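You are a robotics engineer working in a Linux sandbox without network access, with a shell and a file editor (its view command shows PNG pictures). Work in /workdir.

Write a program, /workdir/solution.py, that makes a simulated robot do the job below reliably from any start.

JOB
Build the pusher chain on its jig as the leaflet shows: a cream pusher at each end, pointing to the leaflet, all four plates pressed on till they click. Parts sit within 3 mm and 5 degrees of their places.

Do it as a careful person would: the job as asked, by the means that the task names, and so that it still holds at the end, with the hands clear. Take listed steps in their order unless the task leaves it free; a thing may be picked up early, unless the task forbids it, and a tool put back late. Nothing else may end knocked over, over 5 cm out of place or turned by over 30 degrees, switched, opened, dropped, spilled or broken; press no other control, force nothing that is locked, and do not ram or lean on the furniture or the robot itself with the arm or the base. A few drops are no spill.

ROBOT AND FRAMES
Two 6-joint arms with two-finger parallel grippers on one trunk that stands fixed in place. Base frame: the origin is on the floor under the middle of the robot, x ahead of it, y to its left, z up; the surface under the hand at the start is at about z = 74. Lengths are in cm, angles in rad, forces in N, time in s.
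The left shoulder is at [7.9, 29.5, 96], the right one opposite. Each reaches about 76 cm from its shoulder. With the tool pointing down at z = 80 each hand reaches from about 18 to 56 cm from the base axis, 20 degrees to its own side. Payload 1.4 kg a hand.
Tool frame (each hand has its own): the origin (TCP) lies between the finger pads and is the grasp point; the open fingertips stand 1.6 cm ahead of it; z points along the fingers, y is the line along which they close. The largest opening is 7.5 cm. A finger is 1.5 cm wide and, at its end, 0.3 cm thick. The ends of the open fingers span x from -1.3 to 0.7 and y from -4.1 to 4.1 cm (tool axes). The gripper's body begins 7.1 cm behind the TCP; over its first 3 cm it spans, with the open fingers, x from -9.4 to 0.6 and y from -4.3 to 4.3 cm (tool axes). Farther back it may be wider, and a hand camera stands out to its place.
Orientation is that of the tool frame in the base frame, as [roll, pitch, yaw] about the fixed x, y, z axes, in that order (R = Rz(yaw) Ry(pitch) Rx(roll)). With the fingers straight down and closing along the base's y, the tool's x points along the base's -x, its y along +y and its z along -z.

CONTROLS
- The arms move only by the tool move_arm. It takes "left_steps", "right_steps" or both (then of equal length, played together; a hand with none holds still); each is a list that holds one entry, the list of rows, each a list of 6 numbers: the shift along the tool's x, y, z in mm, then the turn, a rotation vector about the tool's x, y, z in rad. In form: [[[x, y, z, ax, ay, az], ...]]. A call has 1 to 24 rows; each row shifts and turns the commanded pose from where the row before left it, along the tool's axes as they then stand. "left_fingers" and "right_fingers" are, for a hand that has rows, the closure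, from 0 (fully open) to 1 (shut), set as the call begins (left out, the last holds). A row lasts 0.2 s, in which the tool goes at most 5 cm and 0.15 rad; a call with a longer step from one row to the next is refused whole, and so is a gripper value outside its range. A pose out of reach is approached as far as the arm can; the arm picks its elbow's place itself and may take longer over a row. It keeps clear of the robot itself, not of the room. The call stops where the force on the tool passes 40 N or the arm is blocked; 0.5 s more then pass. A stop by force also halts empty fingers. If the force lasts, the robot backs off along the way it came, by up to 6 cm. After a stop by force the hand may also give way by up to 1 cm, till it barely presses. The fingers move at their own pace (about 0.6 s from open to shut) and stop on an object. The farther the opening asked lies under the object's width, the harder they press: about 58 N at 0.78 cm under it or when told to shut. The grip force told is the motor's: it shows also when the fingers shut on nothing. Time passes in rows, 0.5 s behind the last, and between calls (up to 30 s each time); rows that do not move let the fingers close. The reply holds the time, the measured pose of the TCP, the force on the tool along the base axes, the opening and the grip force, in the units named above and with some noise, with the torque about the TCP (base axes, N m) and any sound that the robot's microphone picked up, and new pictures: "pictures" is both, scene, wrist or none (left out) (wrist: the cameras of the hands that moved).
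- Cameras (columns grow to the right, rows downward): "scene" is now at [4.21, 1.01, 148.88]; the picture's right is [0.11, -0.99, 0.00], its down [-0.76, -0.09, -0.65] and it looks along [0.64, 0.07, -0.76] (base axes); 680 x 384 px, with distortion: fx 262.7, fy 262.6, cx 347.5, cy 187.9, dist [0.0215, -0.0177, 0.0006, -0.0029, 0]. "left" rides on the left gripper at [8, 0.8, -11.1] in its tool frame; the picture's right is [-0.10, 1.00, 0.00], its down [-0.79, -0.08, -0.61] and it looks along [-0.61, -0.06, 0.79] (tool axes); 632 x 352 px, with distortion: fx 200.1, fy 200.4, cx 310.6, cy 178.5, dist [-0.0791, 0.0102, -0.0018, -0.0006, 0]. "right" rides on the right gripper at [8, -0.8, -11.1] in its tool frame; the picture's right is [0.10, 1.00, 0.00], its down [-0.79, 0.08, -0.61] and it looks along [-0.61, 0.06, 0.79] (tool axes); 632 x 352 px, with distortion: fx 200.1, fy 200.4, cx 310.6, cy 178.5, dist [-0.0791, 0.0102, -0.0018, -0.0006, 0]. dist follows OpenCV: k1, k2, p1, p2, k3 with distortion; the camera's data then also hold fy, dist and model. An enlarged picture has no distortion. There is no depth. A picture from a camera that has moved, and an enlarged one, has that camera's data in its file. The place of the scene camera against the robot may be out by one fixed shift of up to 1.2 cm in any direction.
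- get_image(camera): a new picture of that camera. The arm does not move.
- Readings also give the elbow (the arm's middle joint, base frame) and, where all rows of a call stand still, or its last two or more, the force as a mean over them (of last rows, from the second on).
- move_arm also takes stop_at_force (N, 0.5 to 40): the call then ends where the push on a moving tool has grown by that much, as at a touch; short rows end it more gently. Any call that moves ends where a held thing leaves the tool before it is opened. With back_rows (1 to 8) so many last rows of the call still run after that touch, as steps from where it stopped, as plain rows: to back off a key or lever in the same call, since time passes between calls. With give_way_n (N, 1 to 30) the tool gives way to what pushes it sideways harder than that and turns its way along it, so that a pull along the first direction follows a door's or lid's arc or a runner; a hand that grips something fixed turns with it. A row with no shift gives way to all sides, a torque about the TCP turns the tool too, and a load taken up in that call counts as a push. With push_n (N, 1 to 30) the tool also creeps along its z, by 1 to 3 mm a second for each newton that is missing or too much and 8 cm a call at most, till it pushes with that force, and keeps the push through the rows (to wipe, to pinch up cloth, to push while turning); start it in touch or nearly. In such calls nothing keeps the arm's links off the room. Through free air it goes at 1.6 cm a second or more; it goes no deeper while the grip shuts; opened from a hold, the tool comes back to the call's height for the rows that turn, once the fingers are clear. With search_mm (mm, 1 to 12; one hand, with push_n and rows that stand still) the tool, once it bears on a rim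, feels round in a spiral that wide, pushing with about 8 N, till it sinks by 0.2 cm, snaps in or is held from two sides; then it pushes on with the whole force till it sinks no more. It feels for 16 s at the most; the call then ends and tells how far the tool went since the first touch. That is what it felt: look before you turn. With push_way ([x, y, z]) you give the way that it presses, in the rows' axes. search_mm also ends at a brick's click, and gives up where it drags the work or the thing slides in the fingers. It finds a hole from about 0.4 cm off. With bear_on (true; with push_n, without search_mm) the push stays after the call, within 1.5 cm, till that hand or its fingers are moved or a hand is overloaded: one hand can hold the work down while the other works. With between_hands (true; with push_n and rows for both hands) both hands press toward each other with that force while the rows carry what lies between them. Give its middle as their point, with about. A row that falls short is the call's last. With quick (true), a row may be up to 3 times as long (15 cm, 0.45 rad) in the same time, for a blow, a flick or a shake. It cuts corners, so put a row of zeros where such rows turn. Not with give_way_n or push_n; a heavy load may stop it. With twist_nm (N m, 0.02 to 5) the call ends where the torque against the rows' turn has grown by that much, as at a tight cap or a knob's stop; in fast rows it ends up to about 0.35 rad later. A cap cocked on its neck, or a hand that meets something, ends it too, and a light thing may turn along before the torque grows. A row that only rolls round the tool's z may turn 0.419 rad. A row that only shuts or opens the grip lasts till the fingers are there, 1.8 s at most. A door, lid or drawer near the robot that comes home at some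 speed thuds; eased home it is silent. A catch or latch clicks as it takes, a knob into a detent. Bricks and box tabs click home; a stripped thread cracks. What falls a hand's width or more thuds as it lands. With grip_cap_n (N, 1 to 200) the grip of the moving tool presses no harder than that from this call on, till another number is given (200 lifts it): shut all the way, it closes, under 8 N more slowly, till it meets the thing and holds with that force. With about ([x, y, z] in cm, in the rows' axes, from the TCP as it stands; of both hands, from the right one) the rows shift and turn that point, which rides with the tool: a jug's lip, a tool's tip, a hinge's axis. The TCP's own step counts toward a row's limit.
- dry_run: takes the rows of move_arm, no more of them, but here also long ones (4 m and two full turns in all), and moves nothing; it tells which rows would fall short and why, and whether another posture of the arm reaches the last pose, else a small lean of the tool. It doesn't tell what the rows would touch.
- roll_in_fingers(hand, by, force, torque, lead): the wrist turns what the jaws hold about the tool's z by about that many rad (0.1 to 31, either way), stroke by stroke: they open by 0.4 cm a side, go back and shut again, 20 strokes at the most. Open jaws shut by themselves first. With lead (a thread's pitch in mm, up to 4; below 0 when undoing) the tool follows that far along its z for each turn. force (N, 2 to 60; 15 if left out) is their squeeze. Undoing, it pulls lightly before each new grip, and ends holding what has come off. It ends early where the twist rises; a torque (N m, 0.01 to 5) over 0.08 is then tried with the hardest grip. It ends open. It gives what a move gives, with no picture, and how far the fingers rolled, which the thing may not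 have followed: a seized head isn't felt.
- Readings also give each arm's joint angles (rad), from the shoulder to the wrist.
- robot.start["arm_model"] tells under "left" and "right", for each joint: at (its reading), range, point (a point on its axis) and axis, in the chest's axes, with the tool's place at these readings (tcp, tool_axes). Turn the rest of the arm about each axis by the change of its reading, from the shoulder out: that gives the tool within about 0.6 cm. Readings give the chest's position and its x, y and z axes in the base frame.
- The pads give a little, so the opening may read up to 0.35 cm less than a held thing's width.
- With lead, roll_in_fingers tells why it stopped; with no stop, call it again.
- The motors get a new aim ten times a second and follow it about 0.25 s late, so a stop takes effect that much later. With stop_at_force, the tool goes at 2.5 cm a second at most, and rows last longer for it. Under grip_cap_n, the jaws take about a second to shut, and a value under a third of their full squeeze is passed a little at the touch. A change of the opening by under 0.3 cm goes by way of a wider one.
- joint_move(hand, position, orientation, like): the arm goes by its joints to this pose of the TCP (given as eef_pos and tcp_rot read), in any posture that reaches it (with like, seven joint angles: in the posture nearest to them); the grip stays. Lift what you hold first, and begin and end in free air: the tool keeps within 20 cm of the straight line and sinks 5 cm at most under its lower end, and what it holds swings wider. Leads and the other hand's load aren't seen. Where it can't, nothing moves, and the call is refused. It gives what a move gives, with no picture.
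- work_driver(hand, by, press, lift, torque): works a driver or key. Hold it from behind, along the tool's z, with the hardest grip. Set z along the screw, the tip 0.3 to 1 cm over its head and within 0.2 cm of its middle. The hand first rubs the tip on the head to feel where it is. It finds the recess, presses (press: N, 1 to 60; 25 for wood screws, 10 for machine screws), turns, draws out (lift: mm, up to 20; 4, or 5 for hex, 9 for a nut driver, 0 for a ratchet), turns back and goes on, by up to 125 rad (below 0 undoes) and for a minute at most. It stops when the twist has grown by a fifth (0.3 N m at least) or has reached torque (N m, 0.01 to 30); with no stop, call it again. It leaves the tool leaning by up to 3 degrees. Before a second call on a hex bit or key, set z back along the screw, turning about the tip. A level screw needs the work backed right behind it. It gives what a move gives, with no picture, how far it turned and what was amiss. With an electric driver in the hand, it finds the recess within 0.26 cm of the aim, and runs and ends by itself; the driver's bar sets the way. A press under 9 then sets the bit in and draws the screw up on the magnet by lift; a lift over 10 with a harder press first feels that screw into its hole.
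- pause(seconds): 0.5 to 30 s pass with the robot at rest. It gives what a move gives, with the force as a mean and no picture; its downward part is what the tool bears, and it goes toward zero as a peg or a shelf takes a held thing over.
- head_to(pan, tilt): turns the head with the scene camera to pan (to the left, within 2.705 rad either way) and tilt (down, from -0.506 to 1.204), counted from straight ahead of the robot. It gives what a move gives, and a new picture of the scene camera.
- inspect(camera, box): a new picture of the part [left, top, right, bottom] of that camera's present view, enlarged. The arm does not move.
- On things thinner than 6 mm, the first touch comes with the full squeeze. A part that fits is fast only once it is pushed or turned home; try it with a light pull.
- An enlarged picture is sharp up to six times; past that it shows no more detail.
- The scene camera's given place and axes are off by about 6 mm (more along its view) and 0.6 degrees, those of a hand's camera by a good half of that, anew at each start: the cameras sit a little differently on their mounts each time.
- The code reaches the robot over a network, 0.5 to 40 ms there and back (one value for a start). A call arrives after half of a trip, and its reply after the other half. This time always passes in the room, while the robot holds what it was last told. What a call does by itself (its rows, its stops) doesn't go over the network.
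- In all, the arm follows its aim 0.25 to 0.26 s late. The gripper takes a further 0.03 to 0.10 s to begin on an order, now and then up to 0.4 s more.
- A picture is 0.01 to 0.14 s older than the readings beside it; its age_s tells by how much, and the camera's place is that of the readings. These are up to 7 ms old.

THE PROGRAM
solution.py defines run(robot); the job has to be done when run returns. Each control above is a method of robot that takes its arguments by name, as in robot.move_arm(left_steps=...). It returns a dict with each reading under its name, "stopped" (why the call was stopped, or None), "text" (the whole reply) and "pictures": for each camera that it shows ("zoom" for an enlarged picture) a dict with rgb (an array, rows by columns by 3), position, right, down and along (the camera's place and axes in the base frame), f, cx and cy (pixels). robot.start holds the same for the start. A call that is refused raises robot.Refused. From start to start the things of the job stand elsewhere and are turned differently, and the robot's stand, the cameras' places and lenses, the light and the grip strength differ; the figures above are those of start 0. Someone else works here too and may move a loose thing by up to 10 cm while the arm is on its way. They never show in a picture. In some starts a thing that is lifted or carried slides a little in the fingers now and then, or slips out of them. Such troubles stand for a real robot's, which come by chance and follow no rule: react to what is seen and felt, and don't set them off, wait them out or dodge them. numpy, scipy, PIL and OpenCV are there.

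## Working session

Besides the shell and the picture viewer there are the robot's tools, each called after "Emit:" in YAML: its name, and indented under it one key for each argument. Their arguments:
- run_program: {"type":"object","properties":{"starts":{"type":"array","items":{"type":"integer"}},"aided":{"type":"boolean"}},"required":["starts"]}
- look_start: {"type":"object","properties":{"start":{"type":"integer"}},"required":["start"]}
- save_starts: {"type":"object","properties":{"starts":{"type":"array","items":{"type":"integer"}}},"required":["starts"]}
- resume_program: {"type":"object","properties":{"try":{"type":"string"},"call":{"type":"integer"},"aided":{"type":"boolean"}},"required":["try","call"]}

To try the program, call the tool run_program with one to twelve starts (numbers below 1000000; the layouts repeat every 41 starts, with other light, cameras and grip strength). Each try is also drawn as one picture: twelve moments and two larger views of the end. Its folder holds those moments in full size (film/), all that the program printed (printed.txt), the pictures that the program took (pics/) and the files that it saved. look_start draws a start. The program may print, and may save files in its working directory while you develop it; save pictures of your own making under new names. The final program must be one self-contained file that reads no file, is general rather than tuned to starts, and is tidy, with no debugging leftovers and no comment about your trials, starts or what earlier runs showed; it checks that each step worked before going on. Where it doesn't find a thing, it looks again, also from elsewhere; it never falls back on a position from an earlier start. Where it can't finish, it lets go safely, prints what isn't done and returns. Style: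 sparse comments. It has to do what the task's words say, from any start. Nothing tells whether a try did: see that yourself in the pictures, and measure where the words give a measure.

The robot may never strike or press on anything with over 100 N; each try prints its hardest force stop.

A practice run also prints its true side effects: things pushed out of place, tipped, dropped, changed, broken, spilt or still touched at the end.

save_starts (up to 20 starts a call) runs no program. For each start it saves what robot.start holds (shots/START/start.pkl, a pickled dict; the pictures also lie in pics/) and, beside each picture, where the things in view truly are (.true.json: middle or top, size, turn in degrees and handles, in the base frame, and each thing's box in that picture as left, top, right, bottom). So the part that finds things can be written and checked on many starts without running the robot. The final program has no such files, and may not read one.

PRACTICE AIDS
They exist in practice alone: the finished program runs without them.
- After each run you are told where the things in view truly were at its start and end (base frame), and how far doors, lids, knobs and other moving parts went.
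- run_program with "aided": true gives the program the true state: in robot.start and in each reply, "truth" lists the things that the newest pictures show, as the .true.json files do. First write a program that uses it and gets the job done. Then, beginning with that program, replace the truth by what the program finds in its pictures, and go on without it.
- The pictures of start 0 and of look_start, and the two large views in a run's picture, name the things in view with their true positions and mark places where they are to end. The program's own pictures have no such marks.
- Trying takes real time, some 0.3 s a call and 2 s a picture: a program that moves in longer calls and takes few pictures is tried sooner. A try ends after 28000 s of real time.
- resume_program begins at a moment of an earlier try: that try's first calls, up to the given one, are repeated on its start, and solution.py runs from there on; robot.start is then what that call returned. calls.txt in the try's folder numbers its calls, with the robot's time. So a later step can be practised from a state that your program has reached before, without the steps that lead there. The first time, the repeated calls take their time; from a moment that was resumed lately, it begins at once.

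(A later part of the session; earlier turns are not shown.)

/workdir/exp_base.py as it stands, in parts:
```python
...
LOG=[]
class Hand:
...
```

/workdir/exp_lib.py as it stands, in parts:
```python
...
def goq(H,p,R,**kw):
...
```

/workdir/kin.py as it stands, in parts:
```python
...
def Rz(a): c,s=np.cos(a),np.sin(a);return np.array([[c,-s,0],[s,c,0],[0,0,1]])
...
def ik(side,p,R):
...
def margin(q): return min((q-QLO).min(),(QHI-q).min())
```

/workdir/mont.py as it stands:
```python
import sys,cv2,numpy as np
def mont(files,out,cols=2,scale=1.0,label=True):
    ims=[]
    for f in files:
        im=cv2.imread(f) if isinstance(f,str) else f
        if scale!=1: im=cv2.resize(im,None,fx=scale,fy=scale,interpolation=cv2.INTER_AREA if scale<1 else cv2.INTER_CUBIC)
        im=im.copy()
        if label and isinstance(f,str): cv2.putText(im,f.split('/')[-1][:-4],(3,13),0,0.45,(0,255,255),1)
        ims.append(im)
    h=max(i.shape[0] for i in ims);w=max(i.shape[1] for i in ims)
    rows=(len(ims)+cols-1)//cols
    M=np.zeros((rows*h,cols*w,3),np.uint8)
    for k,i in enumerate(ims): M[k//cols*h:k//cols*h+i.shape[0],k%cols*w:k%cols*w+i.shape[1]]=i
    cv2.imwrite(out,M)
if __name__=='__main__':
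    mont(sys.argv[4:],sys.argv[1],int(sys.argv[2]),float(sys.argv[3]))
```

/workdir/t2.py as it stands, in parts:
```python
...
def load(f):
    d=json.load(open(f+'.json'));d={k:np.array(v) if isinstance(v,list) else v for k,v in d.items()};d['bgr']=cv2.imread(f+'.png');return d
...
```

```bash
cd /workdir
python3 - <<'E'
import pickle,cv2,glob
from mont import mont
ims=[]
for s in (10,16,17,11):
    D=pickle.load(open(glob.glob(f'runs/00[78]_start{s}/log.pkl')[0],'rb'))
    ims+=[t['rgb'][:,:,::-1] for t in D['tiles'][2:4]]
    print([round(t['f']) for t in D['tiles']])
mont(ims,'tmp/a.png',2)
E
```

```text
[1779, 1769, 1598, 1576, 1008, 1087, 1050, 1127]
[1703, 1705, 1531, 1519, 1012, 1088, 1046, 1124]
[1682, 1673, 1468, 1470, 1009, 1090, 1046, 1129]
[1784, 1818, 1596, 1631, 1011, 1083, 1047, 1128]
```

View /workdir/tmp/a.png

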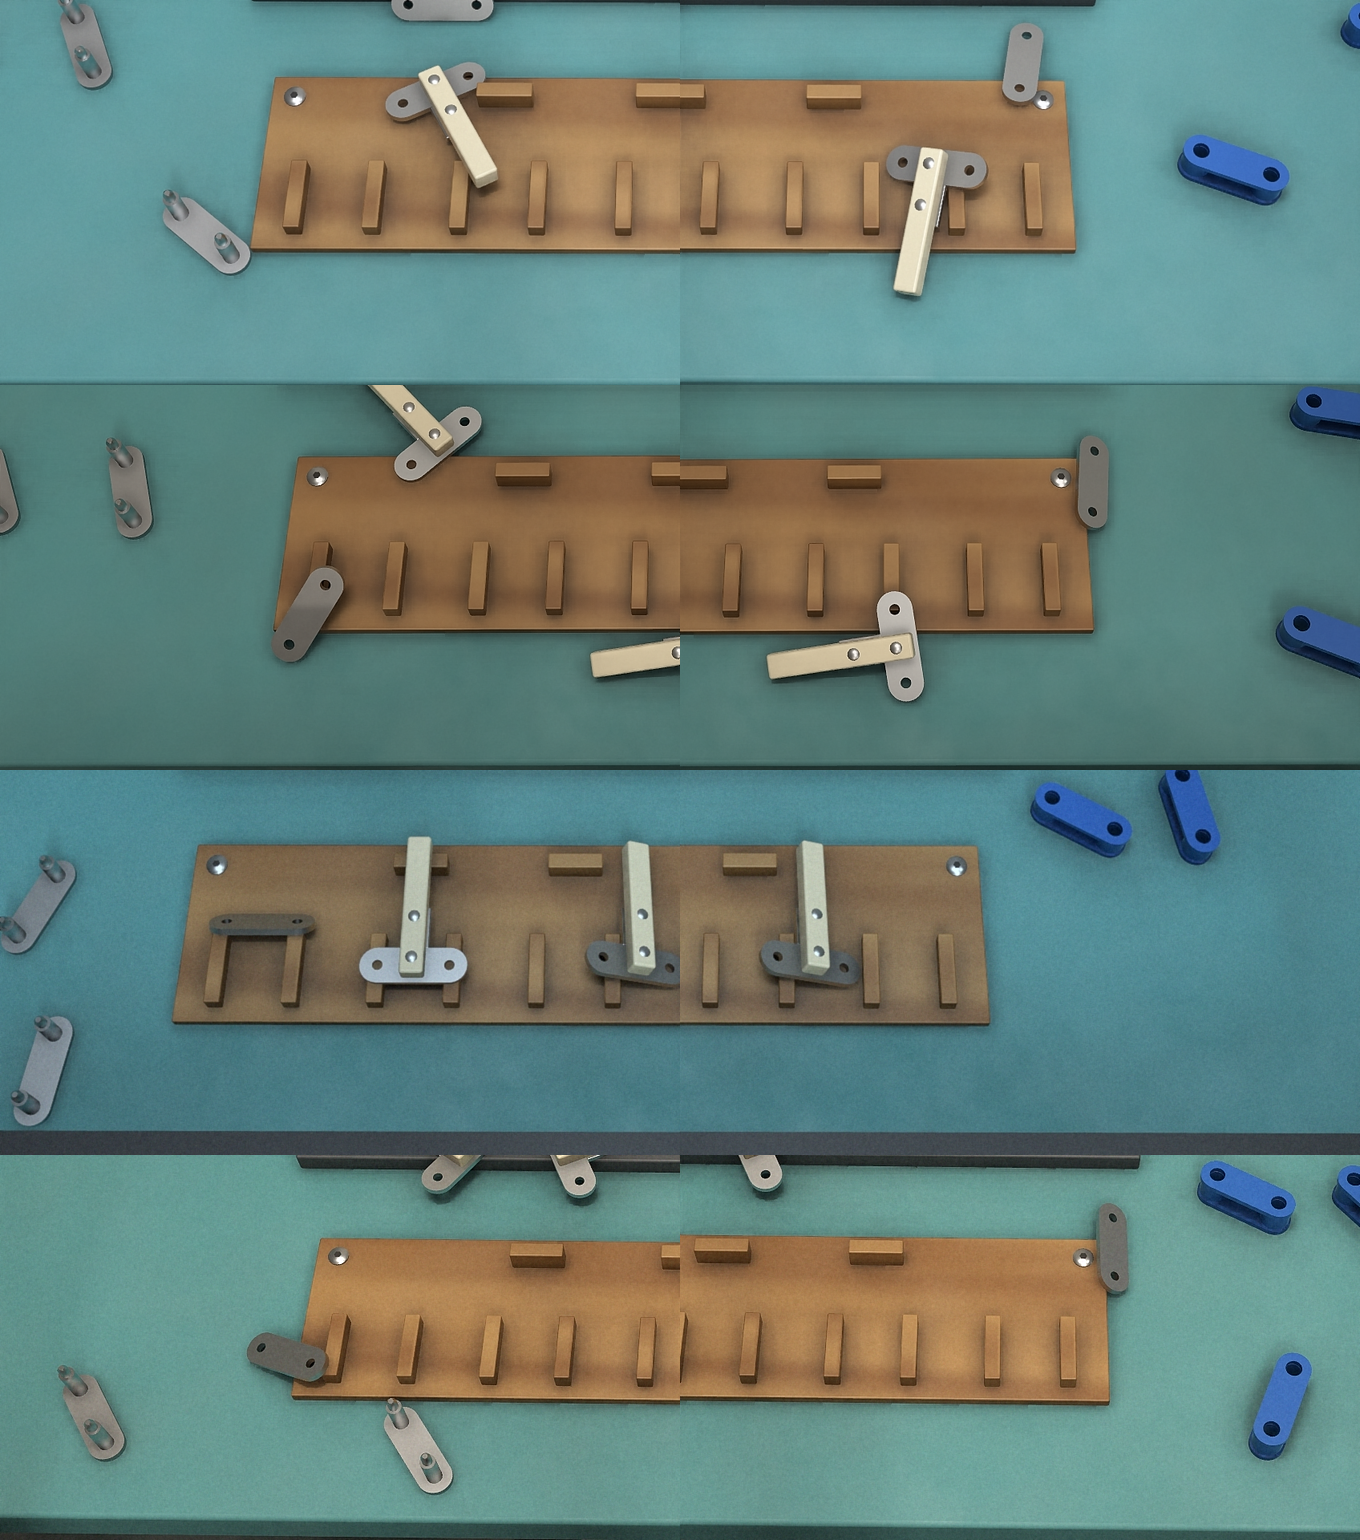

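```bash
cd /workdir
mkdir -p src; cat > src/a_geom.py <<'E'
"""Builds the pusher chain on its jig. Lengths are in cm, angles in rad."""
import itertools

import cv2
import numpy as np
from scipy.spatial import ConvexHull
from scipy.spatial.transform import Rotation

DEG = np.pi / 180
TABLE = 74.0
UP = np.array([0.0, 0.0, 1.0])
RNG = np.random.default_rng(0)


# ---------------------------------------------------------------- geometry

def rx(a):
    c, s = np.cos(a), np.sin(a)
    return np.array([[1, 0, 0], [0, c, -s], [0, s, c]])


def ry(a):
    c, s = np.cos(a), np.sin(a)
    return np.array([[c, 0, s], [0, 1, 0], [-s, 0, c]])


def rz(a):
    c, s = np.cos(a), np.sin(a)
    return np.array([[c, -s, 0], [s, c, 0], [0, 0, 1]])


def rot(vector):
    return cv2.Rodrigues(np.array(vector, float))[0]


def rotvec(R):
    return Rotation.from_matrix(R).as_rotvec()


def pose(p=(0, 0, 0), R=np.eye(3)):
    X = np.eye(4)
    X[:3, :3], X[:3, 3] = R, p
    return X


def inv(X):
    return pose(-X[:3, :3].T @ X[:3, 3], X[:3, :3].T)


def apply(X, points):
    return np.asarray(points, float) @ X[:3, :3].T + X[:3, 3]


def unit(v):
    v = np.asarray(v, float)
    return v / np.maximum(np.linalg.norm(v, axis=-1, keepdims=True), 1e-9)


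def shifted(X, d):
    return pose(X[:3, 3] + d, X[:3, :3])


def raised(X, height):
    return shifted(X, UP * height)


def moved(X, twist, pivot=None):
    """X shifted by twist[:3] and turned by twist[3:] about the pivot, in world axes."""
    pivot = X[:3, 3] if pivot is None else pivot
    R = rot(twist[3:])
    return pose(pivot + twist[:3] + R @ (X[:3, 3] - pivot), R @ X[:3, :3])


def twist_between(A, B, pivot=None):
    pivot = A[:3, 3] if pivot is None else pivot
    D = B @ inv(A)
    return np.r_[apply(D, pivot) - pivot, rotvec(D[:3, :3])]


def distance(A, B):
    return np.linalg.norm(A[:3, 3] - B[:3, 3])


def tilt_of(X):
    return np.arccos(np.clip(X[2, 2], -1, 1))


def yaw_of(X):
    return np.arctan2(X[1, 0], X[0, 0])


def spread(xy, z, tilt, yaw):
    return np.diag(np.square([xy, xy, z, tilt * DEG, tilt * DEG, yaw * DEG]))


E
cat > src/b_shapes.py <<'E'
# ---------------------------------------------------------------- shapes

# An edge is sought as a fall of this mix of red, green and blue from inside to outside.
ANY, WARM, NEUTRAL, BRIGHT, BLUE, DARK = range(6)
CONTRAST = np.array([[0, 0, 0], [1, 0, -1], [1, -1, 0], [.5, .6, .5], [0, -1, 1], [-.5, -.6, -.5]], np.float32)


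def rect(x0, x1, y0, y1):
    return np.array([[x0, y0], [x1, y0], [x1, y1], [x0, y1]], float)


def circle(x, y, r, n=24):
    a = np.arange(n) * 2 * np.pi / n
    return np.c_[x + r * np.cos(a), y + r * np.sin(a)]


def stadium(half, r, n=12):
    a = np.linspace(-np.pi / 2, np.pi / 2, n + 1)
    end = np.c_[half + r * np.cos(a), r * np.sin(a)]
    return np.r_[end, -end]


def lift_to(outline, z):
    return np.c_[outline, np.full(len(outline), z)]


class Solid:
    """A convex body."""

    def __init__(self, points):
        self.points = np.array(points, float)
        self.planes = np.unique(ConvexHull(self.points).equations.round(6), axis=0)
        self.middle = (self.points.min(0) + self.points.max(0)) / 2
        self.radius = np.linalg.norm(self.points - self.middle, axis=1).max()

    def gap(self, points):
        """A lower bound of each point's distance, negative inside."""
        return (points @ self.planes[:, :3].T + self.planes[:, 3]).max(-1)

    def hides(self, points, eye, grow):
        rays = eye - points
        along = np.clip(((self.middle - points) * rays).sum(1) / (rays * rays).sum(1), 0, 1)
        near = np.linalg.norm(points + along[:, None] * rays - self.middle, axis=1) < self.radius + 2 * abs(grow)
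        hidden = np.zeros(len(points), bool)
        if near.any():
            start = points[near] @ self.planes[:, :3].T + self.planes[:, 3] - grow
            rate = rays[near] @ self.planes[:, :3].T
            rate[np.abs(rate) < 1e-9] = 1e-9
            t = -start / rate
            hidden[near] = np.where(rate < 0, t, 0).max(1).clip(0) < np.where(rate > 0, t, 1).min(1).clip(max=1)
        return hidden


def prism(outline, z0, z1):
    return Solid(np.r_[lift_to(outline, z0), lift_to(outline, z1)])


class Shape:
    """Convex bodies, with the edges that a camera can see of them."""

    def __init__(self, step):
        self.step, self.solids, self.rounds = step, [], []
        self.edges = np.zeros((0, 11))

    def body(self, outline, z0, z1):
        self.solids.append(prism(outline, z0, z1))

    def line(self, points, inward, contrast, rim=False, step=None):
        """Edge points along a polyline; a rim counts only where the body ends in the picture."""
        points = np.array(points, float)
        run = np.r_[0, np.linalg.norm(np.diff(points, axis=0), axis=1).cumsum()]
        n = max(2, round(run[-1] / (step or self.step)))
        s = (np.arange(n) + 0.5) * run[-1] / n
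        at = np.stack([np.interp(s, run, c) for c in points.T], 1)
        tangent = unit(np.diff(points, axis=0))[np.searchsorted(run, s) - 1]
        self.edges = np.r_[self.edges, np.c_[at, tangent, inward(tangent), np.full(n, contrast), np.full(n, rim)]]

    def loop(self, outline, z, contrast, hole=False, rim=False, step=None):
        closed = lift_to(np.r_[outline, outline[:1]], z)
        runs = [closed[i:i + 2] for i in range(4)] if len(outline) == 4 else [closed]
        for run in runs:
            if len(run) == 2:
                run = run + np.outer([1, -1], unit(run[1] - run[0])) * 0.12
            self.line(run, lambda t: np.cross(UP, t) * (-1 if hole else 1), contrast, rim, step)

    def foot(self, outline, z, contrast):
        closed = lift_to(np.r_[outline, outline[:1]], z)
        self.line(closed, lambda t: np.cross(UP, t) * 0.05 + UP, contrast)

    def round(self, x, y, r0, r1, z0, z1, contrast):
        self.rounds.append((x, y, r0, r1, z0, z1, contrast))

    def visible(self, eye):
        """Rows of point, tangent, inward direction and contrast, seen from the eye."""
        rows = [self.edges]
        for x, y, r0, r1, z0, z1, contrast in self.rounds:
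            ahead = np.r_[eye[:2] - (x, y), 0]
            cosine = r0 / max(np.linalg.norm(ahead), r0)
            if cosine > 0.3:
                continue
            n = max(2, round((z1 - z0) / self.step))
            k = (np.arange(n)[:, None] + 0.5) / n
            for side in (1, -1):
                out = unit(ahead) * cosine + side * np.cross(UP, unit(ahead)) * np.sqrt(1 - cosine ** 2)
                a, b = (x, y, z0) + out * r0, (x, y, z1) + out * r1
                rows.append(np.c_[a + k * (b - a), np.tile(np.r_[unit(b - a), -out, contrast, 0], (n, 1))])
        rows = np.concatenate(rows)
        rows = rows[(rows[:, 10] == 0) | (((eye - rows[:, :3]) * rows[:, 6:9]).sum(1) > 0)]
        return rows[~self.hides(rows[:, :3], eye, -0.012)]

    def hides(self, points, eye, grow):
        hidden = np.zeros(len(points), bool)
        for solid in self.solids:
            hidden |= solid.hides(points, eye, grow)
        return hidden

    def gap(self, points, within=2.0):
        least = np.full(len(points), within)
        for solid in self.solids:
            near = np.linalg.norm(points - solid.middle, axis=1) < solid.radius + within
            if near.any():
                least[near] = np.minimum(least[near], solid.gap(points[near]))
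        return least

    def corners(self):
        return np.concatenate([s.points for s in self.solids])


E
cat > src/d_fit.py <<'E'
# ---------------------------------------------------------------- fitting shapes to pictures

class View:
    """A picture with its camera's pose X; blockers are (shape, pose) pairs that ride with the camera."""

    def __init__(self, picture, X=None):
        self.rgb = picture["rgb"]
        self.image = cv2.GaussianBlur(self.rgb.astype(np.float32), (0, 0), 0.7)
        self.size = np.array(self.rgb.shape[1::-1])
        self.focal = np.array([picture["f"], picture.get("fy", picture["f"])])
        self.centre = np.array([picture["cx"], picture["cy"]])
        self.dist = np.array(picture.get("dist", np.zeros(5)), float)
        axes = Rotation.from_matrix(np.c_[picture["right"], picture["down"], picture["along"]]).as_matrix()
        self.told = pose(picture["position"], axes)
        self.X = self.told if X is None else X
        self.blockers = []

    def project(self, points):
        c = apply(inv(self.X), np.atleast_2d(points))
        x, y = (c[:, :2] / np.maximum(c[:, 2:], 1e-3)).T
        k1, k2, p1, p2, k3 = self.dist
        r2 = np.minimum(x * x + y * y, 6.0)
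        radial = 1 + r2 * (k1 + r2 * (k2 + r2 * k3))
        u = x * radial + 2 * p1 * x * y + p2 * (r2 + 2 * x * x)
        v = y * radial + 2 * p2 * x * y + p1 * (r2 + 2 * y * y)
        return np.c_[u, v] * self.focal + self.centre

    def on_plane(self, pixels, z):
        K = np.array([[self.focal[0], 0, self.centre[0]], [0, self.focal[1], self.centre[1]], [0, 0, 1]])
        flat = cv2.undistortPoints(np.array(pixels, float).reshape(-1, 1, 2), K, self.dist).reshape(-1, 2)
        rays = np.c_[flat, np.ones(len(flat))] @ self.X[:3, :3].T
        return self.X[:3, 3] + rays * (z - self.X[2, 3]) / np.minimum(rays[:, 2:], -0.05)

    def scale(self, point):
        return self.focal[0] / max(apply(inv(self.X), point)[2], 1.0)

    def shows(self, points, others=(), border=3):
        uv = self.project(points)
        seen = ((uv > border) & (uv < self.size - 1 - border)).all(1)
        for shape, X in [*others, *((s, self.X @ B) for s, B in self.blockers)]:
            back = inv(X)
            seen[seen] = ~shape.hides(apply(back, points[seen]), apply(back, self.X[:3, 3]), 0.05)
        return seen

    def sample(self, uv):
        uv = uv.astype(np.float32)
        return cv2.remap(self.image, uv[..., 0], uv[..., 1], cv2.INTER_LINEAR, borderMode=cv2.BORDER_REPLICATE)


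class Probe:
    """Edge strength across a shape's projected edges, and how each edge moves with the shape's pose."""

    def __init__(self, view, shape, X, pivot, reach, others):
        rows = shape.visible(apply(inv(X), view.X[:3, 3]))
        self.total = len(rows)
        self.rows = rows = rows[view.shows(apply(X, rows[:, :3]), others)]
        self.reach, self.count = reach, len(rows)
        self.points = points = apply(X, rows[:, :3])
        if not self.count:
            return
        self.uv = uv = view.project(points)
        slope = np.stack([view.project(points + d * 1e-3) - uv for d in np.eye(3)], 2) / 1e-3
        tangent = unit(np.einsum("nij,nj->ni", slope, rows[:, 3:6] @ X[:3, :3].T))
        inward = np.einsum("nij,nj->ni", slope, rows[:, 6:9] @ X[:3, :3].T)
        normal = tangent[:, ::-1] * (1, -1)
        self.normal = normal = normal * np.where((normal * inward).sum(1) > 0, -1, 1)[:, None]
        shift = np.einsum("ni,nij->nj", normal, slope)
        self.J = np.c_[shift, np.cross(points - pivot, shift)]
        grid = uv[:, None] + np.arange(-reach - 1, reach + 2)[None, :, None] * normal[:, None]
        before, after = view.sample(grid - tangent[:, None]), view.sample(grid + tangent[:, None])
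        colour = (before + after + view.sample(grid)) / 3
        fall = colour[:, :-2] - colour[:, 2:]
        mix = CONTRAST[rows[:, 9].astype(int)]
        free = (rows[:, 9] == ANY)[:, None]
        across = np.where(free, np.linalg.norm(fall, axis=2), np.einsum("nsc,nc->ns", fall, mix).clip(0))
        lengthwise = np.linalg.norm(after - before, axis=2)[:, 1:-1]
        self.rise = across / np.sqrt(colour[:, 1:-1].mean(2) / 100 + 0.15)
        self.strength = self.rise ** 2 / (self.rise ** 2 + 10.0 ** 2)
        self.strength *= across ** 2 / (across ** 2 + 2 * lengthwise ** 2 + 1e-3)

    def peaks(self, most=4):
        """Offsets in pixels and strengths of the best edges across each point."""
        left, mid, right = self.rise[:, :-2], self.rise[:, 1:-1], self.rise[:, 2:]
        worth = np.where((mid >= left) & (mid > right), self.strength[:, 1:-1] * (1 + mid / 300), 0)
        offset = np.arange(1 - self.reach, self.reach) + 0.5 * (left - right) / np.minimum(left - 2 * mid + right, -1e-6)
        best = np.argsort(-worth, axis=1)[:, :most]
        return np.take_along_axis(offset, best, 1), np.take_along_axis(worth, best, 1).clip(max=1)


class Fit:
    def __init__(self, X, score=0.0, count=0, info=np.zeros((6, 6)), share=0.0):
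        self.X, self.score, self.count, self.info, self.share = X, score, count, info, share


def search(probes, mean, cov):
    """The twist that lays most edge points on edges, by ever narrower random sampling."""
    prior, centre, width = np.linalg.inv(cov), mean, cov
    for blur in (3.0, 2.0, 1.5, 1.0, 0.7):
        tries = np.r_[[centre], RNG.multivariate_normal(centre, width, 500, method="eigh")]
        worth = -0.01 * np.einsum("ki,ij,kj->k", tries - mean, prior, tries - mean) / 6
        for p in probes:
            keep = slice(None, None, 1 + p.count // 200)
            sigma = blur * max(1, p.reach / 16)
            table = cv2.GaussianBlur(p.strength[keep].astype(np.float32), (0, 1), sigma, sigmaY=0.01) * np.sqrt(sigma)
            at = np.rint(tries @ p.J[keep].T).astype(int) + p.reach
            inside = (at >= 0) & (at <= 2 * p.reach)
            worth += (table[np.arange(len(table)), at.clip(0, 2 * p.reach)] * inside).mean(1) / len(probes)
        elite = tries[np.argsort(-worth)[:25]]
        centre, width = elite[0], np.cov(elite.T) + cov * 2e-3
    return centre


def settle(probes, mean, cov, start, widths):
    """Robust least squares on the nearest edges; the last unknowns are each picture's edge bloom."""
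    n = len(probes)
    J = np.concatenate([np.c_[p.J, np.tile(np.eye(n)[i], (p.count, 1))] for i, p in enumerate(probes)])
    offset, worth = (np.concatenate(a) for a in zip(*(p.peaks() for p in probes)))
    prior = np.eye(6 + n) / 0.3 ** 2
    prior[:6, :6] = np.linalg.inv(cov)
    mean, x = np.r_[mean, np.zeros(n)], np.r_[start, np.zeros(n)]
    for width in widths:
        miss = offset - (J @ x)[:, None]
        pull = worth ** 2 * np.exp(-0.5 * (miss / width) ** 2)
        total = pull.sum(1) + 1e-9
        weight = total / (total + 0.15) / max(0.7, width) ** 2
        data = J.T @ (J * weight[:, None])
        x = x + np.linalg.solve(data + prior, J.T @ (weight * (pull * miss).sum(1) / total) + prior @ (mean - x))
    support = (worth * np.exp(-0.5 * ((offset - (J @ x)[:, None]) / 0.9) ** 2)).max(1)
    bloom = data[6:, 6:] + prior[6:, 6:]
    return x[:6], data[:6, :6] - data[:6, 6:] @ np.linalg.solve(bloom, data[6:, :6]), support


def fit(shape, X, views, cov, others=(), pivot=None, start=None, rounds=2):
    """The pose near X (within cov, about the pivot) at which the shape matches the views."""
    pivot = X[:3, 3] if pivot is None else pivot
    now, width = X if start is None else start, cov
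    for turn in range(rounds + 2):
        wide = turn < rounds
        here = apply(now @ inv(X), pivot)
        extent = np.linalg.norm(apply(now, shape.edges[:, :3]) - here, axis=1).mean()
        slack = np.sqrt(np.diag(width)[:3].max() + np.diag(width)[3:].max() * extent ** 2)
        probes = [Probe(v, shape, now, here, int(np.clip(2.2 * slack * v.scale(here), 5, 48)) if wide else 5, others)
                  for v in views]
        total = sum(p.total for p in probes)
        probes = [p for p in probes if p.count >= 8]
        if not probes:
            return Fit(X)
        mean = twist_between(now, X, here)
        if wide:
            guess = search(probes, np.zeros(6), width)
            step, info, support = settle(probes, mean, cov, guess, (2.5, 2, 1.5, 1.5))
            width = width * 0.15
        else:
            step, info, support = settle(probes, mean, cov, np.zeros(6), (1.5, 1, 0.8, 0.6, 0.6, 0.6))
        now = moved(now, step, here)
    result = Fit(now, support.mean(), len(support), info, len(support) / total)
    result.support, result.probes = support, probes
    return result


def register(view, shape, X, cov, pivot, others=(), rounds=2):
    """Moves the view's camera so that the shape, known to be at X, matches the picture."""
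    found = fit(shape, X, [view], cov, others, pivot, rounds=rounds)
    return X @ inv(found.X) @ view.X, found


E
cat > dev.py <<'E'
import pickle,glob,time,sys,os
for f in sorted(glob.glob('/workdir/src/*.py')):
    exec(compile(open(f).read(),f,'exec'))
from mont import mont
np.set_printoptions(precision=3,suppress=True,linewidth=200)
STARTS=[0,1,2,4,5,6,7,10,11,13,15,16,17,18]
def data(s): return pickle.load(open(glob.glob(f'/workdir/runs/00[78]_start{s}/log.pkl')[0],'rb'))
def draw(view,items,k=1,im=None,others=()):
    if im is None: im=cv2.resize(view.rgb[:,:,::-1],None,fx=k,fy=k,interpolation=cv2.INTER_CUBIC)
    for shape,X,*col in items:
        rows=shape.visible(apply(inv(X),view.X[:3,3]));P=apply(X,rows[:,:3]);P=P[view.shows(P,others)]
        for u in view.project(P): cv2.circle(im,tuple(np.rint(((u+.5)*k-.5)*8).astype(int)),6,col[0] if col else (0,0,255),-1,cv2.LINE_AA,3)
    return im
def crop(im,view,c,half,k=1,size=300):
    u=(view.project(c)[0]+.5)*k-.5;h=half*view.scale(c)*k
    return cv2.warpAffine(im,np.array([[size/2/h,0,size/2-u[0]*size/2/h],[0,size/2/h,size/2-u[1]*size/2/h]]),(size,size),flags=cv2.INTER_LINEAR)
def text(im,s,y=14): cv2.putText(im,s,(3,y),0,.45,(0,0,0),3);cv2.putText(im,s,(3,y),0,.45,(0,255,255),1);return im
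E
cat > geo.py <<'E'
G0=dict(bx0=-16.2,bx1=19.8,by0=-4.0,by1=6.6,bz=1.2,fx0=-14.1,fx1=17.8,fy=1.67,fz=1.5,px=2.77,py=0.97,lx0=-3.7,lx1=7.3,ly0=-3.6,ly1=-2.2,
 kx0=-14.2,kx1=17.8,ky0=-18.4,ky1=-9.0,kz=0.6,sx0=-15.2,sx1=18.8,sy0=-3.0,sy1=5.6,sr=0.55,tx0=-13.0,tx1=16.6,ty=-10.1,sz=0.03,fyc=0.)
def fixture(g):
    g=type('G',(),g);S=Shape(0.5)
    base=rect(g.bx0,g.bx1,g.by0,g.by1);S.body(base,0,g.bz);S.loop(base,g.bz,NEUTRAL,rim=True,step=1.);S.foot(base,0,NEUTRAL) if 0 else None
    S.body(rect(-13.2,16.8,4.8,5.8),1.2,3.6)
    xs=[g.fx0]+[c+s*g.px for c in (-10.8,-3.6,3.6,10.8) for s in(-1,1)]+[g.fx1]
    for a,b in zip(xs[::2],xs[1::2]):S.body(rect(a,b,-g.py,g.py),g.bz,g.fz)
    for s in(-1,1):S.body(rect(g.fx0,g.fx1,*sorted((s*g.py,s*g.fy))),g.bz,g.fz)
    S.loop(rect(g.fx0,g.fx1,-g.fy,g.fy),g.fz,WARM,rim=True)
    for c in (-10.8,-3.6,3.6,10.8):S.loop(rect(c-g.px,c+g.px,-g.py,g.py),g.fz,WARM,hole=True,rim=True,step=.3)
    S.loop(rect(g.lx0,g.lx1,g.ly0,g.ly1),g.bz,BRIGHT,step=.4)
    k=rect(g.kx0,g.kx1,g.ky0,g.ky1);S.body(k,0,g.kz);S.loop(k,g.kz,WARM,rim=True,step=.6)
    S.body(circle(16.2,0,.35,10),1.5,4)
    for x in (g.sx0,g.sx1):
        for y in (g.sy0,g.sy1):S.loop(circle(x,y,g.sr),g.bz+g.sz,BRIGHT,step=.3)
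    for x in (g.tx0,g.tx1):S.loop(circle(x,g.ty,g.sr),g.kz+g.sz,ANY,step=.3)
    return S
E
cat > t3.py <<'E'
exec(open('dev.py').read());exec(open('geo.py').read())
S=fixture(G0);print(len(S.edges))
ims=[];res={}
for s in STARTS:
    D=data(s);V=View(D['scene']);T=[View(t) for t in D['tiles'][:4]]
    hsv=cv2.cvtColor(V.rgb,cv2.COLOR_RGB2HSV)
    c=np.mean([t.on_plane([t.size/2],75)[0] for t in T[:2]],0)-[2.5,0,1]
    t0=time.time();best=None
    for dy in(-3,0,3,6):
      for yaw in (-8,-4,0,4,8):
        f=fit(S,pose(c+[0,dy,0],rz((yaw-90)*DEG)),[V],spread(1.2,.2,.2,2),rounds=1)
        if best is None or f.score>best.score:best=f
    f=fit(S,best.X,T,spread(.3,.6,.5,1))
    print(s,best.score,f.score,f.X[:3,3],yaw_of(f.X)/DEG,tilt_of(f.X)/DEG,time.time()-t0);res[s]=f.X
    if s in(0,17): ims+=[draw(T[1],[(S,f.X)]),draw(T[2],[(S,f.X)])]
pickle.dump(res,open('jigs.pkl','wb'))
mont(ims,'tmp/a.png',2)
E
python3 t3.py
```

```text
684
0 0.7938071554220884 0.8596289943388008 [52.259  2.299 74.067] -89.40095260923856 0.08477448920852397 0.7321038246154785
1 0.8040815206335936 0.8651937178346051 [47.401  6.245 74.033] -90.303940233878 0.32952629915099235 0.6811530590057373
2 0.77294269555647 0.8650636148267675 [52.395  7.158 72.849] -90.22368585040111 0.18862444426741265 0.7055835723876953
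4 0.8045507104268256 0.8657702140819122 [49.055 -3.185 75.309] -90.10829185133633 0.7845457637935355 0.8166909217834473
5 0.7066770633604863 0.748123814334098 [41.874  7.051 73.04 ] -89.44164549806541 0.26743512797263075 0.6934750080108643
6 0.7075435738467442 0.8035527830117932 [56.504  1.364 74.12 ] -90.16723897431551 0.5405792635715816 0.5845818519592285
7 0.6621296302710381 0.7418031816288196 [42.74  -3.545 74.329] -89.83502613329416 0.26473281487649586 0.5574653148651123
10 0.7948996279789585 0.8501277874478134 [51.795  6.962 74.874] -90.15780654017321 0.6546335368499344 0.5884089469909668
11 0.6985095686886068 0.7361154814526191 [57.159 11.661 73.182] -90.58254966018346 0.26047929347171944 0.5755987167358398
13 0.7161387809694716 0.7981298620598842 [57.535  1.206 74.572] -90.166780361308 0.16354264696543805 0.5727815628051758
15 0.7466905468876847 0.8063821755729089 [51.61  -3.184 74.618] -90.08413111565817 0.2557391991853766 0.6119019985198975
16 0.7823147349384152 0.8424431296421858 [47.012  7.688 74.221] -89.78883741646756 0.5614097356534808 0.5733194351196289
17 0.7873686199659641 0.8075233996805071 [42.068  7.031 74.476] -90.03735780072947 0.18199214256522123 0.6530296802520752
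18 0.7167342761251051 0.7937239304195394 [53.736 -3.01  74.645] -89.30835326702372 0.4161127128040798 0.5806469917297363
```

View /workdir/tmp/a.png

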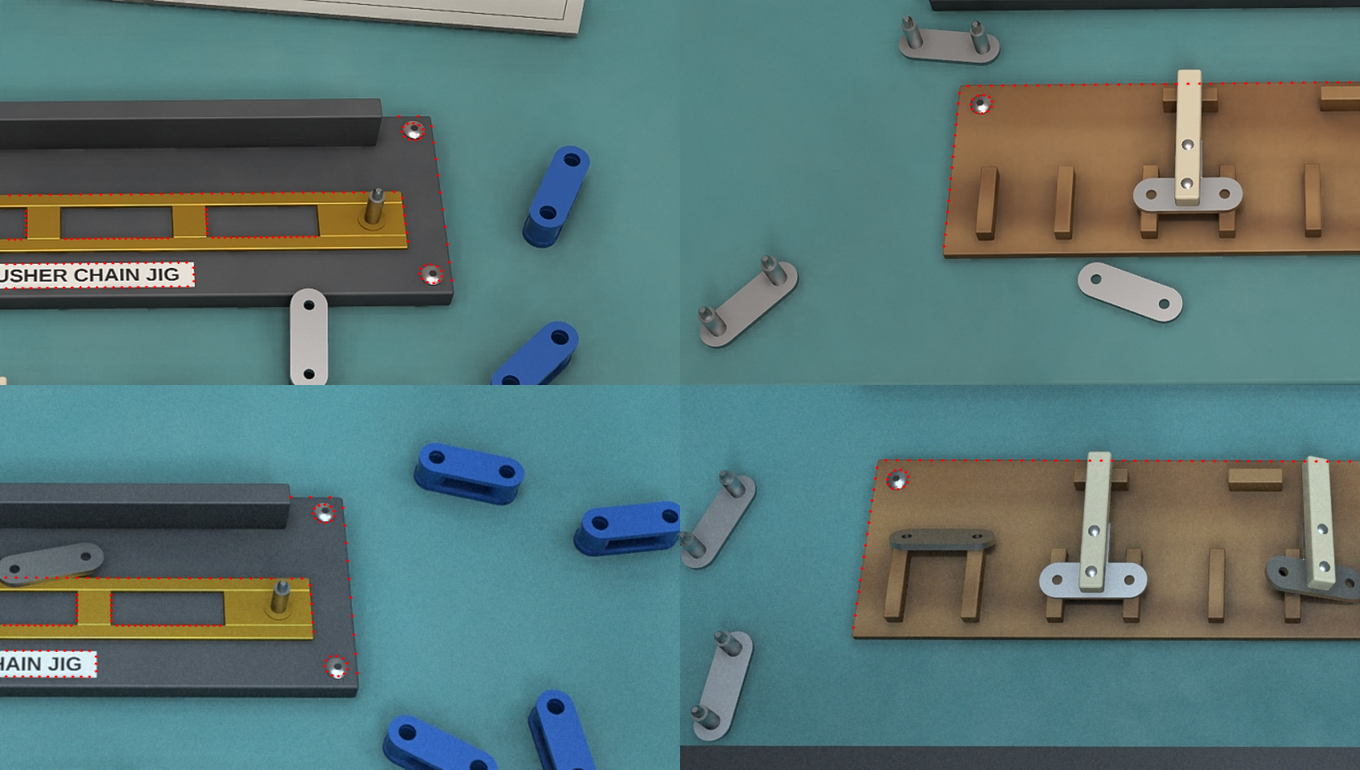

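```bash
cd /workdir
cat > e4.py <<'E'
def run(robot):
    L=Hand(robot,'left');R=Hand(robot,'right')
    P=robot.head_to(pan=0.,tilt=0.8)['pictures']['scene']
    p=np.array([40,3,108.]);v=p-P['position'];v/=np.linalg.norm(v)
    z=np.array([0.3,-1,0]);z=z-v*(z@v);z/=np.linalg.norm(z)
    for k,f in [(0,1.),(0,0.6),(1,0.6),(2,0.6),(3,0.6)]:
        best=None
        for sg in(1,-1):
            y=v*sg;T=np.c_[np.cross(y,z),y,z]@Rz([0,.6,1.57,-1.57][k])
            m=margin(ik('left',p,T))
            if best is None or m>best[0]:best=(m,T)
        print(best[0])
        if best[0]<0:continue
        goq(L,p,best[1],fingers=f)
        for h,off in((4,0),(16,-8)):
            c=L.p+L.R@[0,0,off];w=c-P['position'];c=np.array([w@P['right'],w@P['down'],w@P['along']]);u=c[:2]/c[2]*P['f']+[P['cx'],P['cy']];hh=max(52,h/c[2]*P['f'])
            Z=robot.inspect(camera='scene',box=[int(x) for x in (u[0]-hh,u[1]-hh*.6,u[0]+hh,u[1]+hh*.6)])['pictures']['zoom']
            LOG.append(dict(pic=Z,p=L.p,R=L.R,gap=L.gap))
    pickle.dump(LOG,open('log.pkl','wb'))
E
cat exp_base.py kin.py exp_lib.py e4.py > solution.py
```

```text
(no output)
```

Emit:
run_program:
  starts: [0]
  aided: true

```text
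start 0: the program ran to its end; ended at 18 s after 17 calls; force stops 0; side effects: none; picture: runs/009_start0/film.png
truly, at the start (base frame, cm): pin link middle [31.7, 25.1, 75.4], turned 135.0 degrees; inner link middle [47.7, -40.1, 74.9], turned 69.0 degrees; pin link middle [46.0, 16.8, 75.4], turned 84.0 degrees; inner link middle [44.2, -21.2, 74.9], turned -47.0 degrees; pin link middle [38.1, 37.5, 75.4], turned -14.0 degrees; inner link middle [54.1, -23.8, 74.9], turned 153.0 degrees; pin link middle [62.4, 34.4, 75.4], turned -69.0 degrees; inner link middle [32.9, -39.9, 74.9], turned -83.0 degrees; pusher plate middle [39.3, 4.0, 76.3], turned -90.0 degrees; plain plate middle [32.1, 6.8, 74.2], turned 69.0 degrees; plain plate middle [45.8, -10.8, 75.1], turned 177.0 degrees; pusher plate middle [37.5, -8.5, 76.2], turned 21.0 degrees
truly, at the end (base frame, cm): pin link middle [31.7, 25.1, 75.4], turned 135.0 degrees; inner link middle [47.7, -40.1, 74.9], turned 69.0 degrees; pin link middle [46.0, 16.8, 75.4], turned 84.0 degrees; inner link middle [44.2, -21.2, 74.9], turned -47.0 degrees; pin link middle [38.1, 37.5, 75.4], turned -14.0 degrees; inner link middle [54.1, -23.8, 74.9], turned 153.0 degrees; pin link middle [62.4, 34.4, 75.4], turned -69.0 degrees; inner link middle [32.9, -39.9, 74.9], turned -83.0 degrees; pusher plate middle [39.3, 4.0, 76.3], turned -90.0 degrees; plain plate middle [32.1, 6.8, 74.2], turned 69.0 degrees; plain plate middle [45.8, -10.8, 75.1], turned 177.0 degrees; pusher plate middle [37.5, -8.5, 76.2], turned 21.0 degrees; leaflet middle [76.9, -6.8, 87.3], turned -97.0 degrees
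0.3979661639998163
0.3979661639998163
0.42441610797515816
0.4918401144141352
0.4919499392640161
```

```bash
cd /workdir; cat > t4.py <<'E'
exec(open('dev.py').read())
L=pickle.load(open('runs/009_start0/log.pkl','rb'));ims=[]
for e in L:
    V=View(e['pic']);X=pose(e['p'],e['R']);im=cv2.convertScaleAbs(V.rgb[:,:,::-1],alpha=1.8)
    for d,c in zip(np.eye(3),[(0,0,255),(0,255,0),(255,0,0)]):
        a,b=V.project(apply(X,[[0,0,0],d])).astype(int);cv2.line(im,tuple(a),tuple(b),c,1)
    ims.append(text(im,f"gap {e['gap']} scale {V.scale(e['p']):.1f}"))
mont(ims[:8],'tmp/a.png',2)
E
python3 t4.py
```

```text
(no output)
```

View /workdir/tmp/a.png

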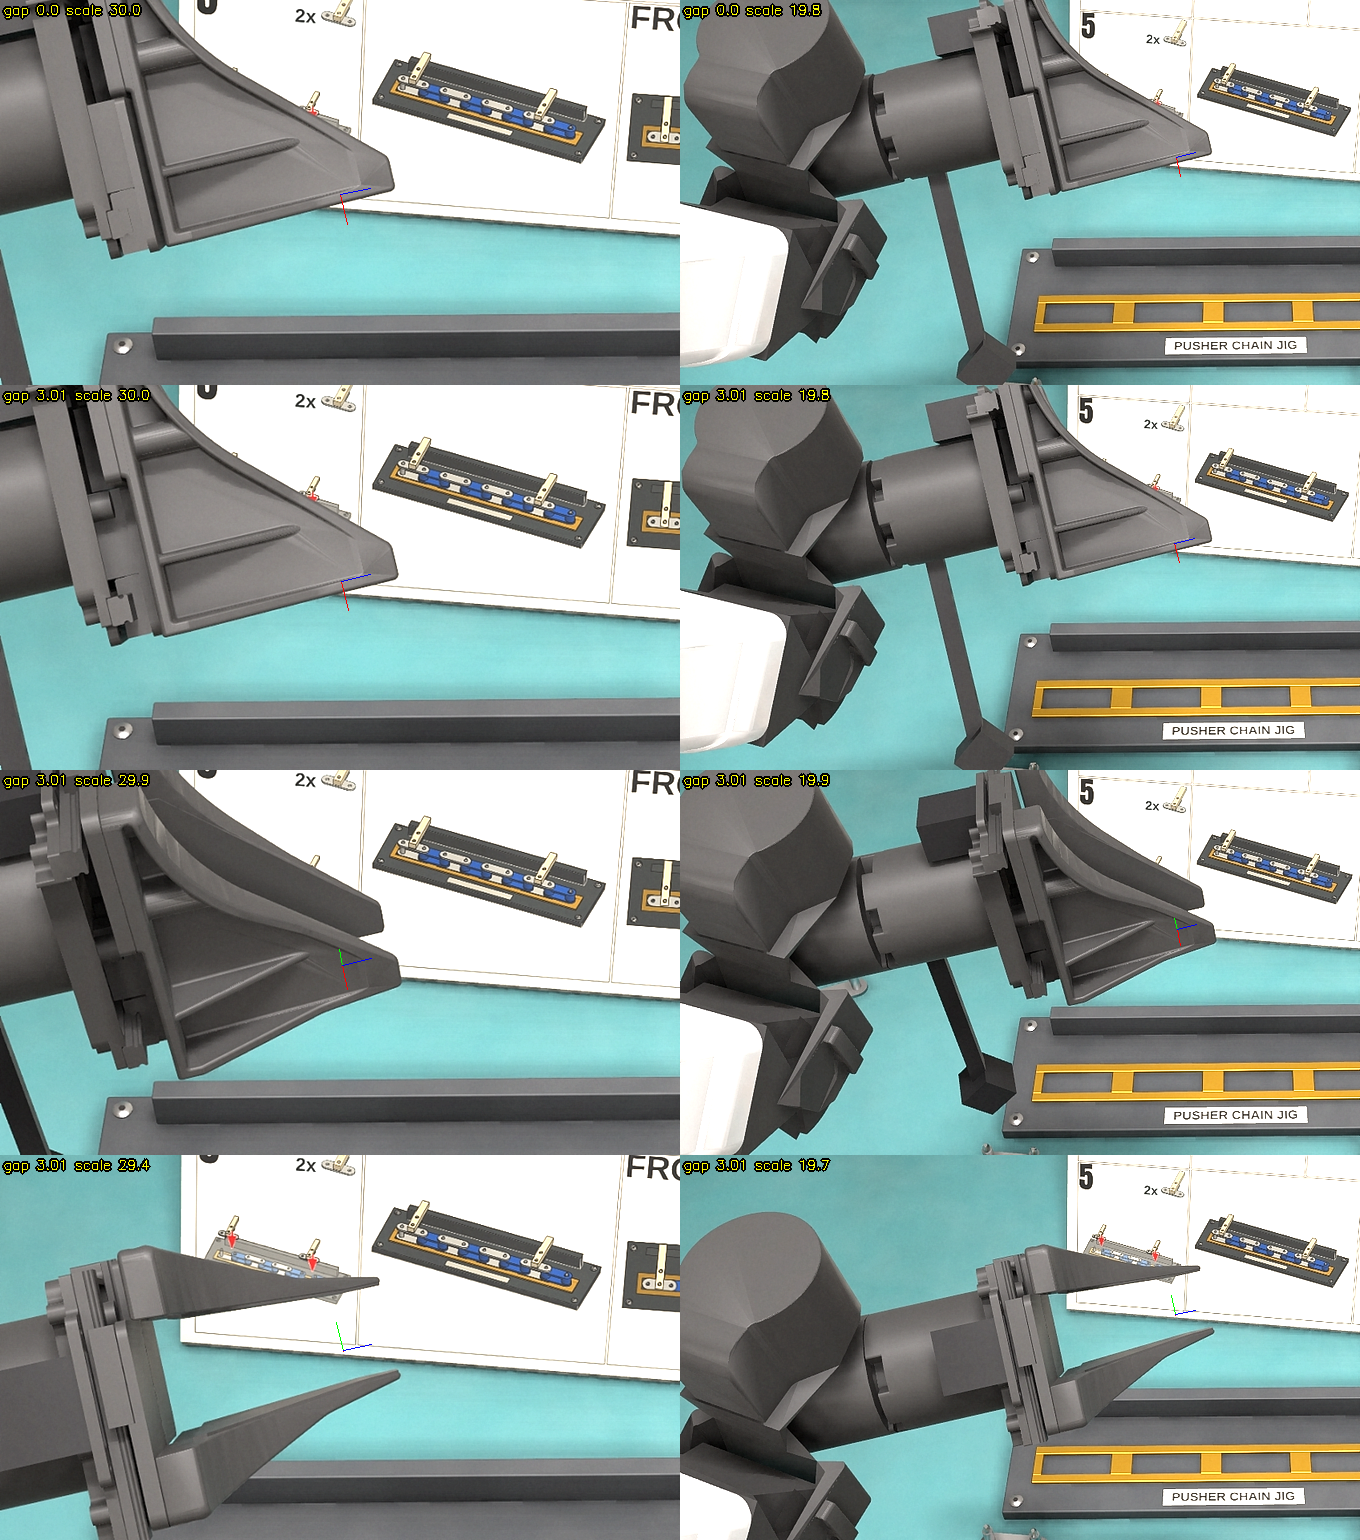

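```bash
cd /workdir
cat >> geo.py <<'E'
F0=dict(x1=0.62,x0=-0.55,tz=1.6,t0=0.22,t1=0.55,z1=-0.5,t2=2.2,slope=1.0,div=0.035,xs=0.0,g0=0.0)
def fingers(g,gap):
    g=type('G',(),g);S=Shape(0.2)
    for s in(1,-1):
        inner=lambda z:s*(gap/2+g.g0+g.div*(g.tz-z))
        out=lambda z,t:s*(gap/2+g.g0+t)
        back=lambda z:g.x0-g.slope*(g.tz-z)
        def ring(z,t):return [[g.x1,inner(z),z],[g.x1,out(z,t),z],[back(z),inner(z),z],[back(z),out(z,t),z]]
        S.solids+=[Solid(ring(g.tz,g.t0)+ring(g.z1,g.t1)),Solid(ring(g.z1,g.t1)+ring(-6,g.t2))]
        A=np.array([g.x1,out(g.tz,g.t0),g.tz]);B=np.array([g.x1,out(0,g.t1),g.z1]);C=np.array([g.x1,out(0,g.t2),-6])
        lerp=lambda a,b,u,v:[a+(b-a)*u,a+(b-a)*v]
        S.line(lerp(A,B,.1,.9),lambda t:t*0+[0,-s,0],DARK);S.line(lerp(B,C,.08,.6),lambda t:t*0+[0,-s,0],DARK)
        D=np.array([g.x0,inner(g.tz),g.tz]);E=np.array([back(-2),inner(-2),-2]);F=np.array([g.x1,inner(g.tz),g.tz])
        S.line(lerp(D,E,.08,1),lambda t:t*0+[0,s,0],DARK)
        S.line(lerp(D,F,.2,.8),lambda t:t*0+[0,0,-1],DARK,step=.12)
        S.line(lerp(F,A,.25,.75),lambda t:t*0+[-1,0,-1],DARK,step=.03)
    return S
def toolpose(e):
    r=e['r'];s=e['side'];return pose(r[s+'_eef_pos'],Rotation.from_euler('xyz',r[s+'_tcp_rot']).as_matrix())
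E
cat > t5.py <<'E'
exec(open('dev.py').read());exec(open('geo.py').read())
D=data(10);ims=[]
for e in D['log']:
    if e['tag']=='finger':
        V=View(e['zoom']);T=toolpose(e);V.X=inv(T)@V.X;gap=e['r'][e['side']+'_finger_gap'];print(V.X,gap)
        S=fingers(F0,gap);f=fit(S,np.eye(4),[V],spread(.35,.35,.35,.35),pivot=V.X[:3,3]);print(f.score,f.X[:3,3])
        V.rgb=cv2.convertScaleAbs(V.rgb,alpha=1.6)
        ims.append(draw(V,[(S,f.X)]))
mont(ims,'tmp/a.png',2)
E
python3 t5.py
```

```text
[[ -0.096  -0.788  -0.608   8.024]
 [  0.995  -0.076  -0.059   0.811]
 [  0.001  -0.611   0.792 -11.105]
 [  0.      0.      0.      1.   ]] 7.49
0.6105548540108184 [ 0.455  0.139 -0.137]
[[ -0.097  -0.787  -0.609   8.031]
 [  0.995  -0.076  -0.06    0.825]
 [  0.001  -0.612   0.791 -11.085]
 [  0.      0.      0.      1.   ]] 2.2
0.39982820416873305 [0.429 0.143 0.153]
[[  0.098  -0.788  -0.608   8.086]
 [  0.995   0.079   0.058  -0.831]
 [  0.002  -0.611   0.792 -11.099]
 [  0.      0.      0.      1.   ]] 7.49
0.6036461222022296 [-0.128 -0.168  0.037]
[[  0.098  -0.788  -0.608   8.079]
 [  0.995   0.079   0.058  -0.825]
 [  0.002  -0.611   0.792 -11.101]
 [  0.      0.      0.      1.   ]] 2.27
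0.40758736113989136 [-0.074 -0.155  0.071]
```

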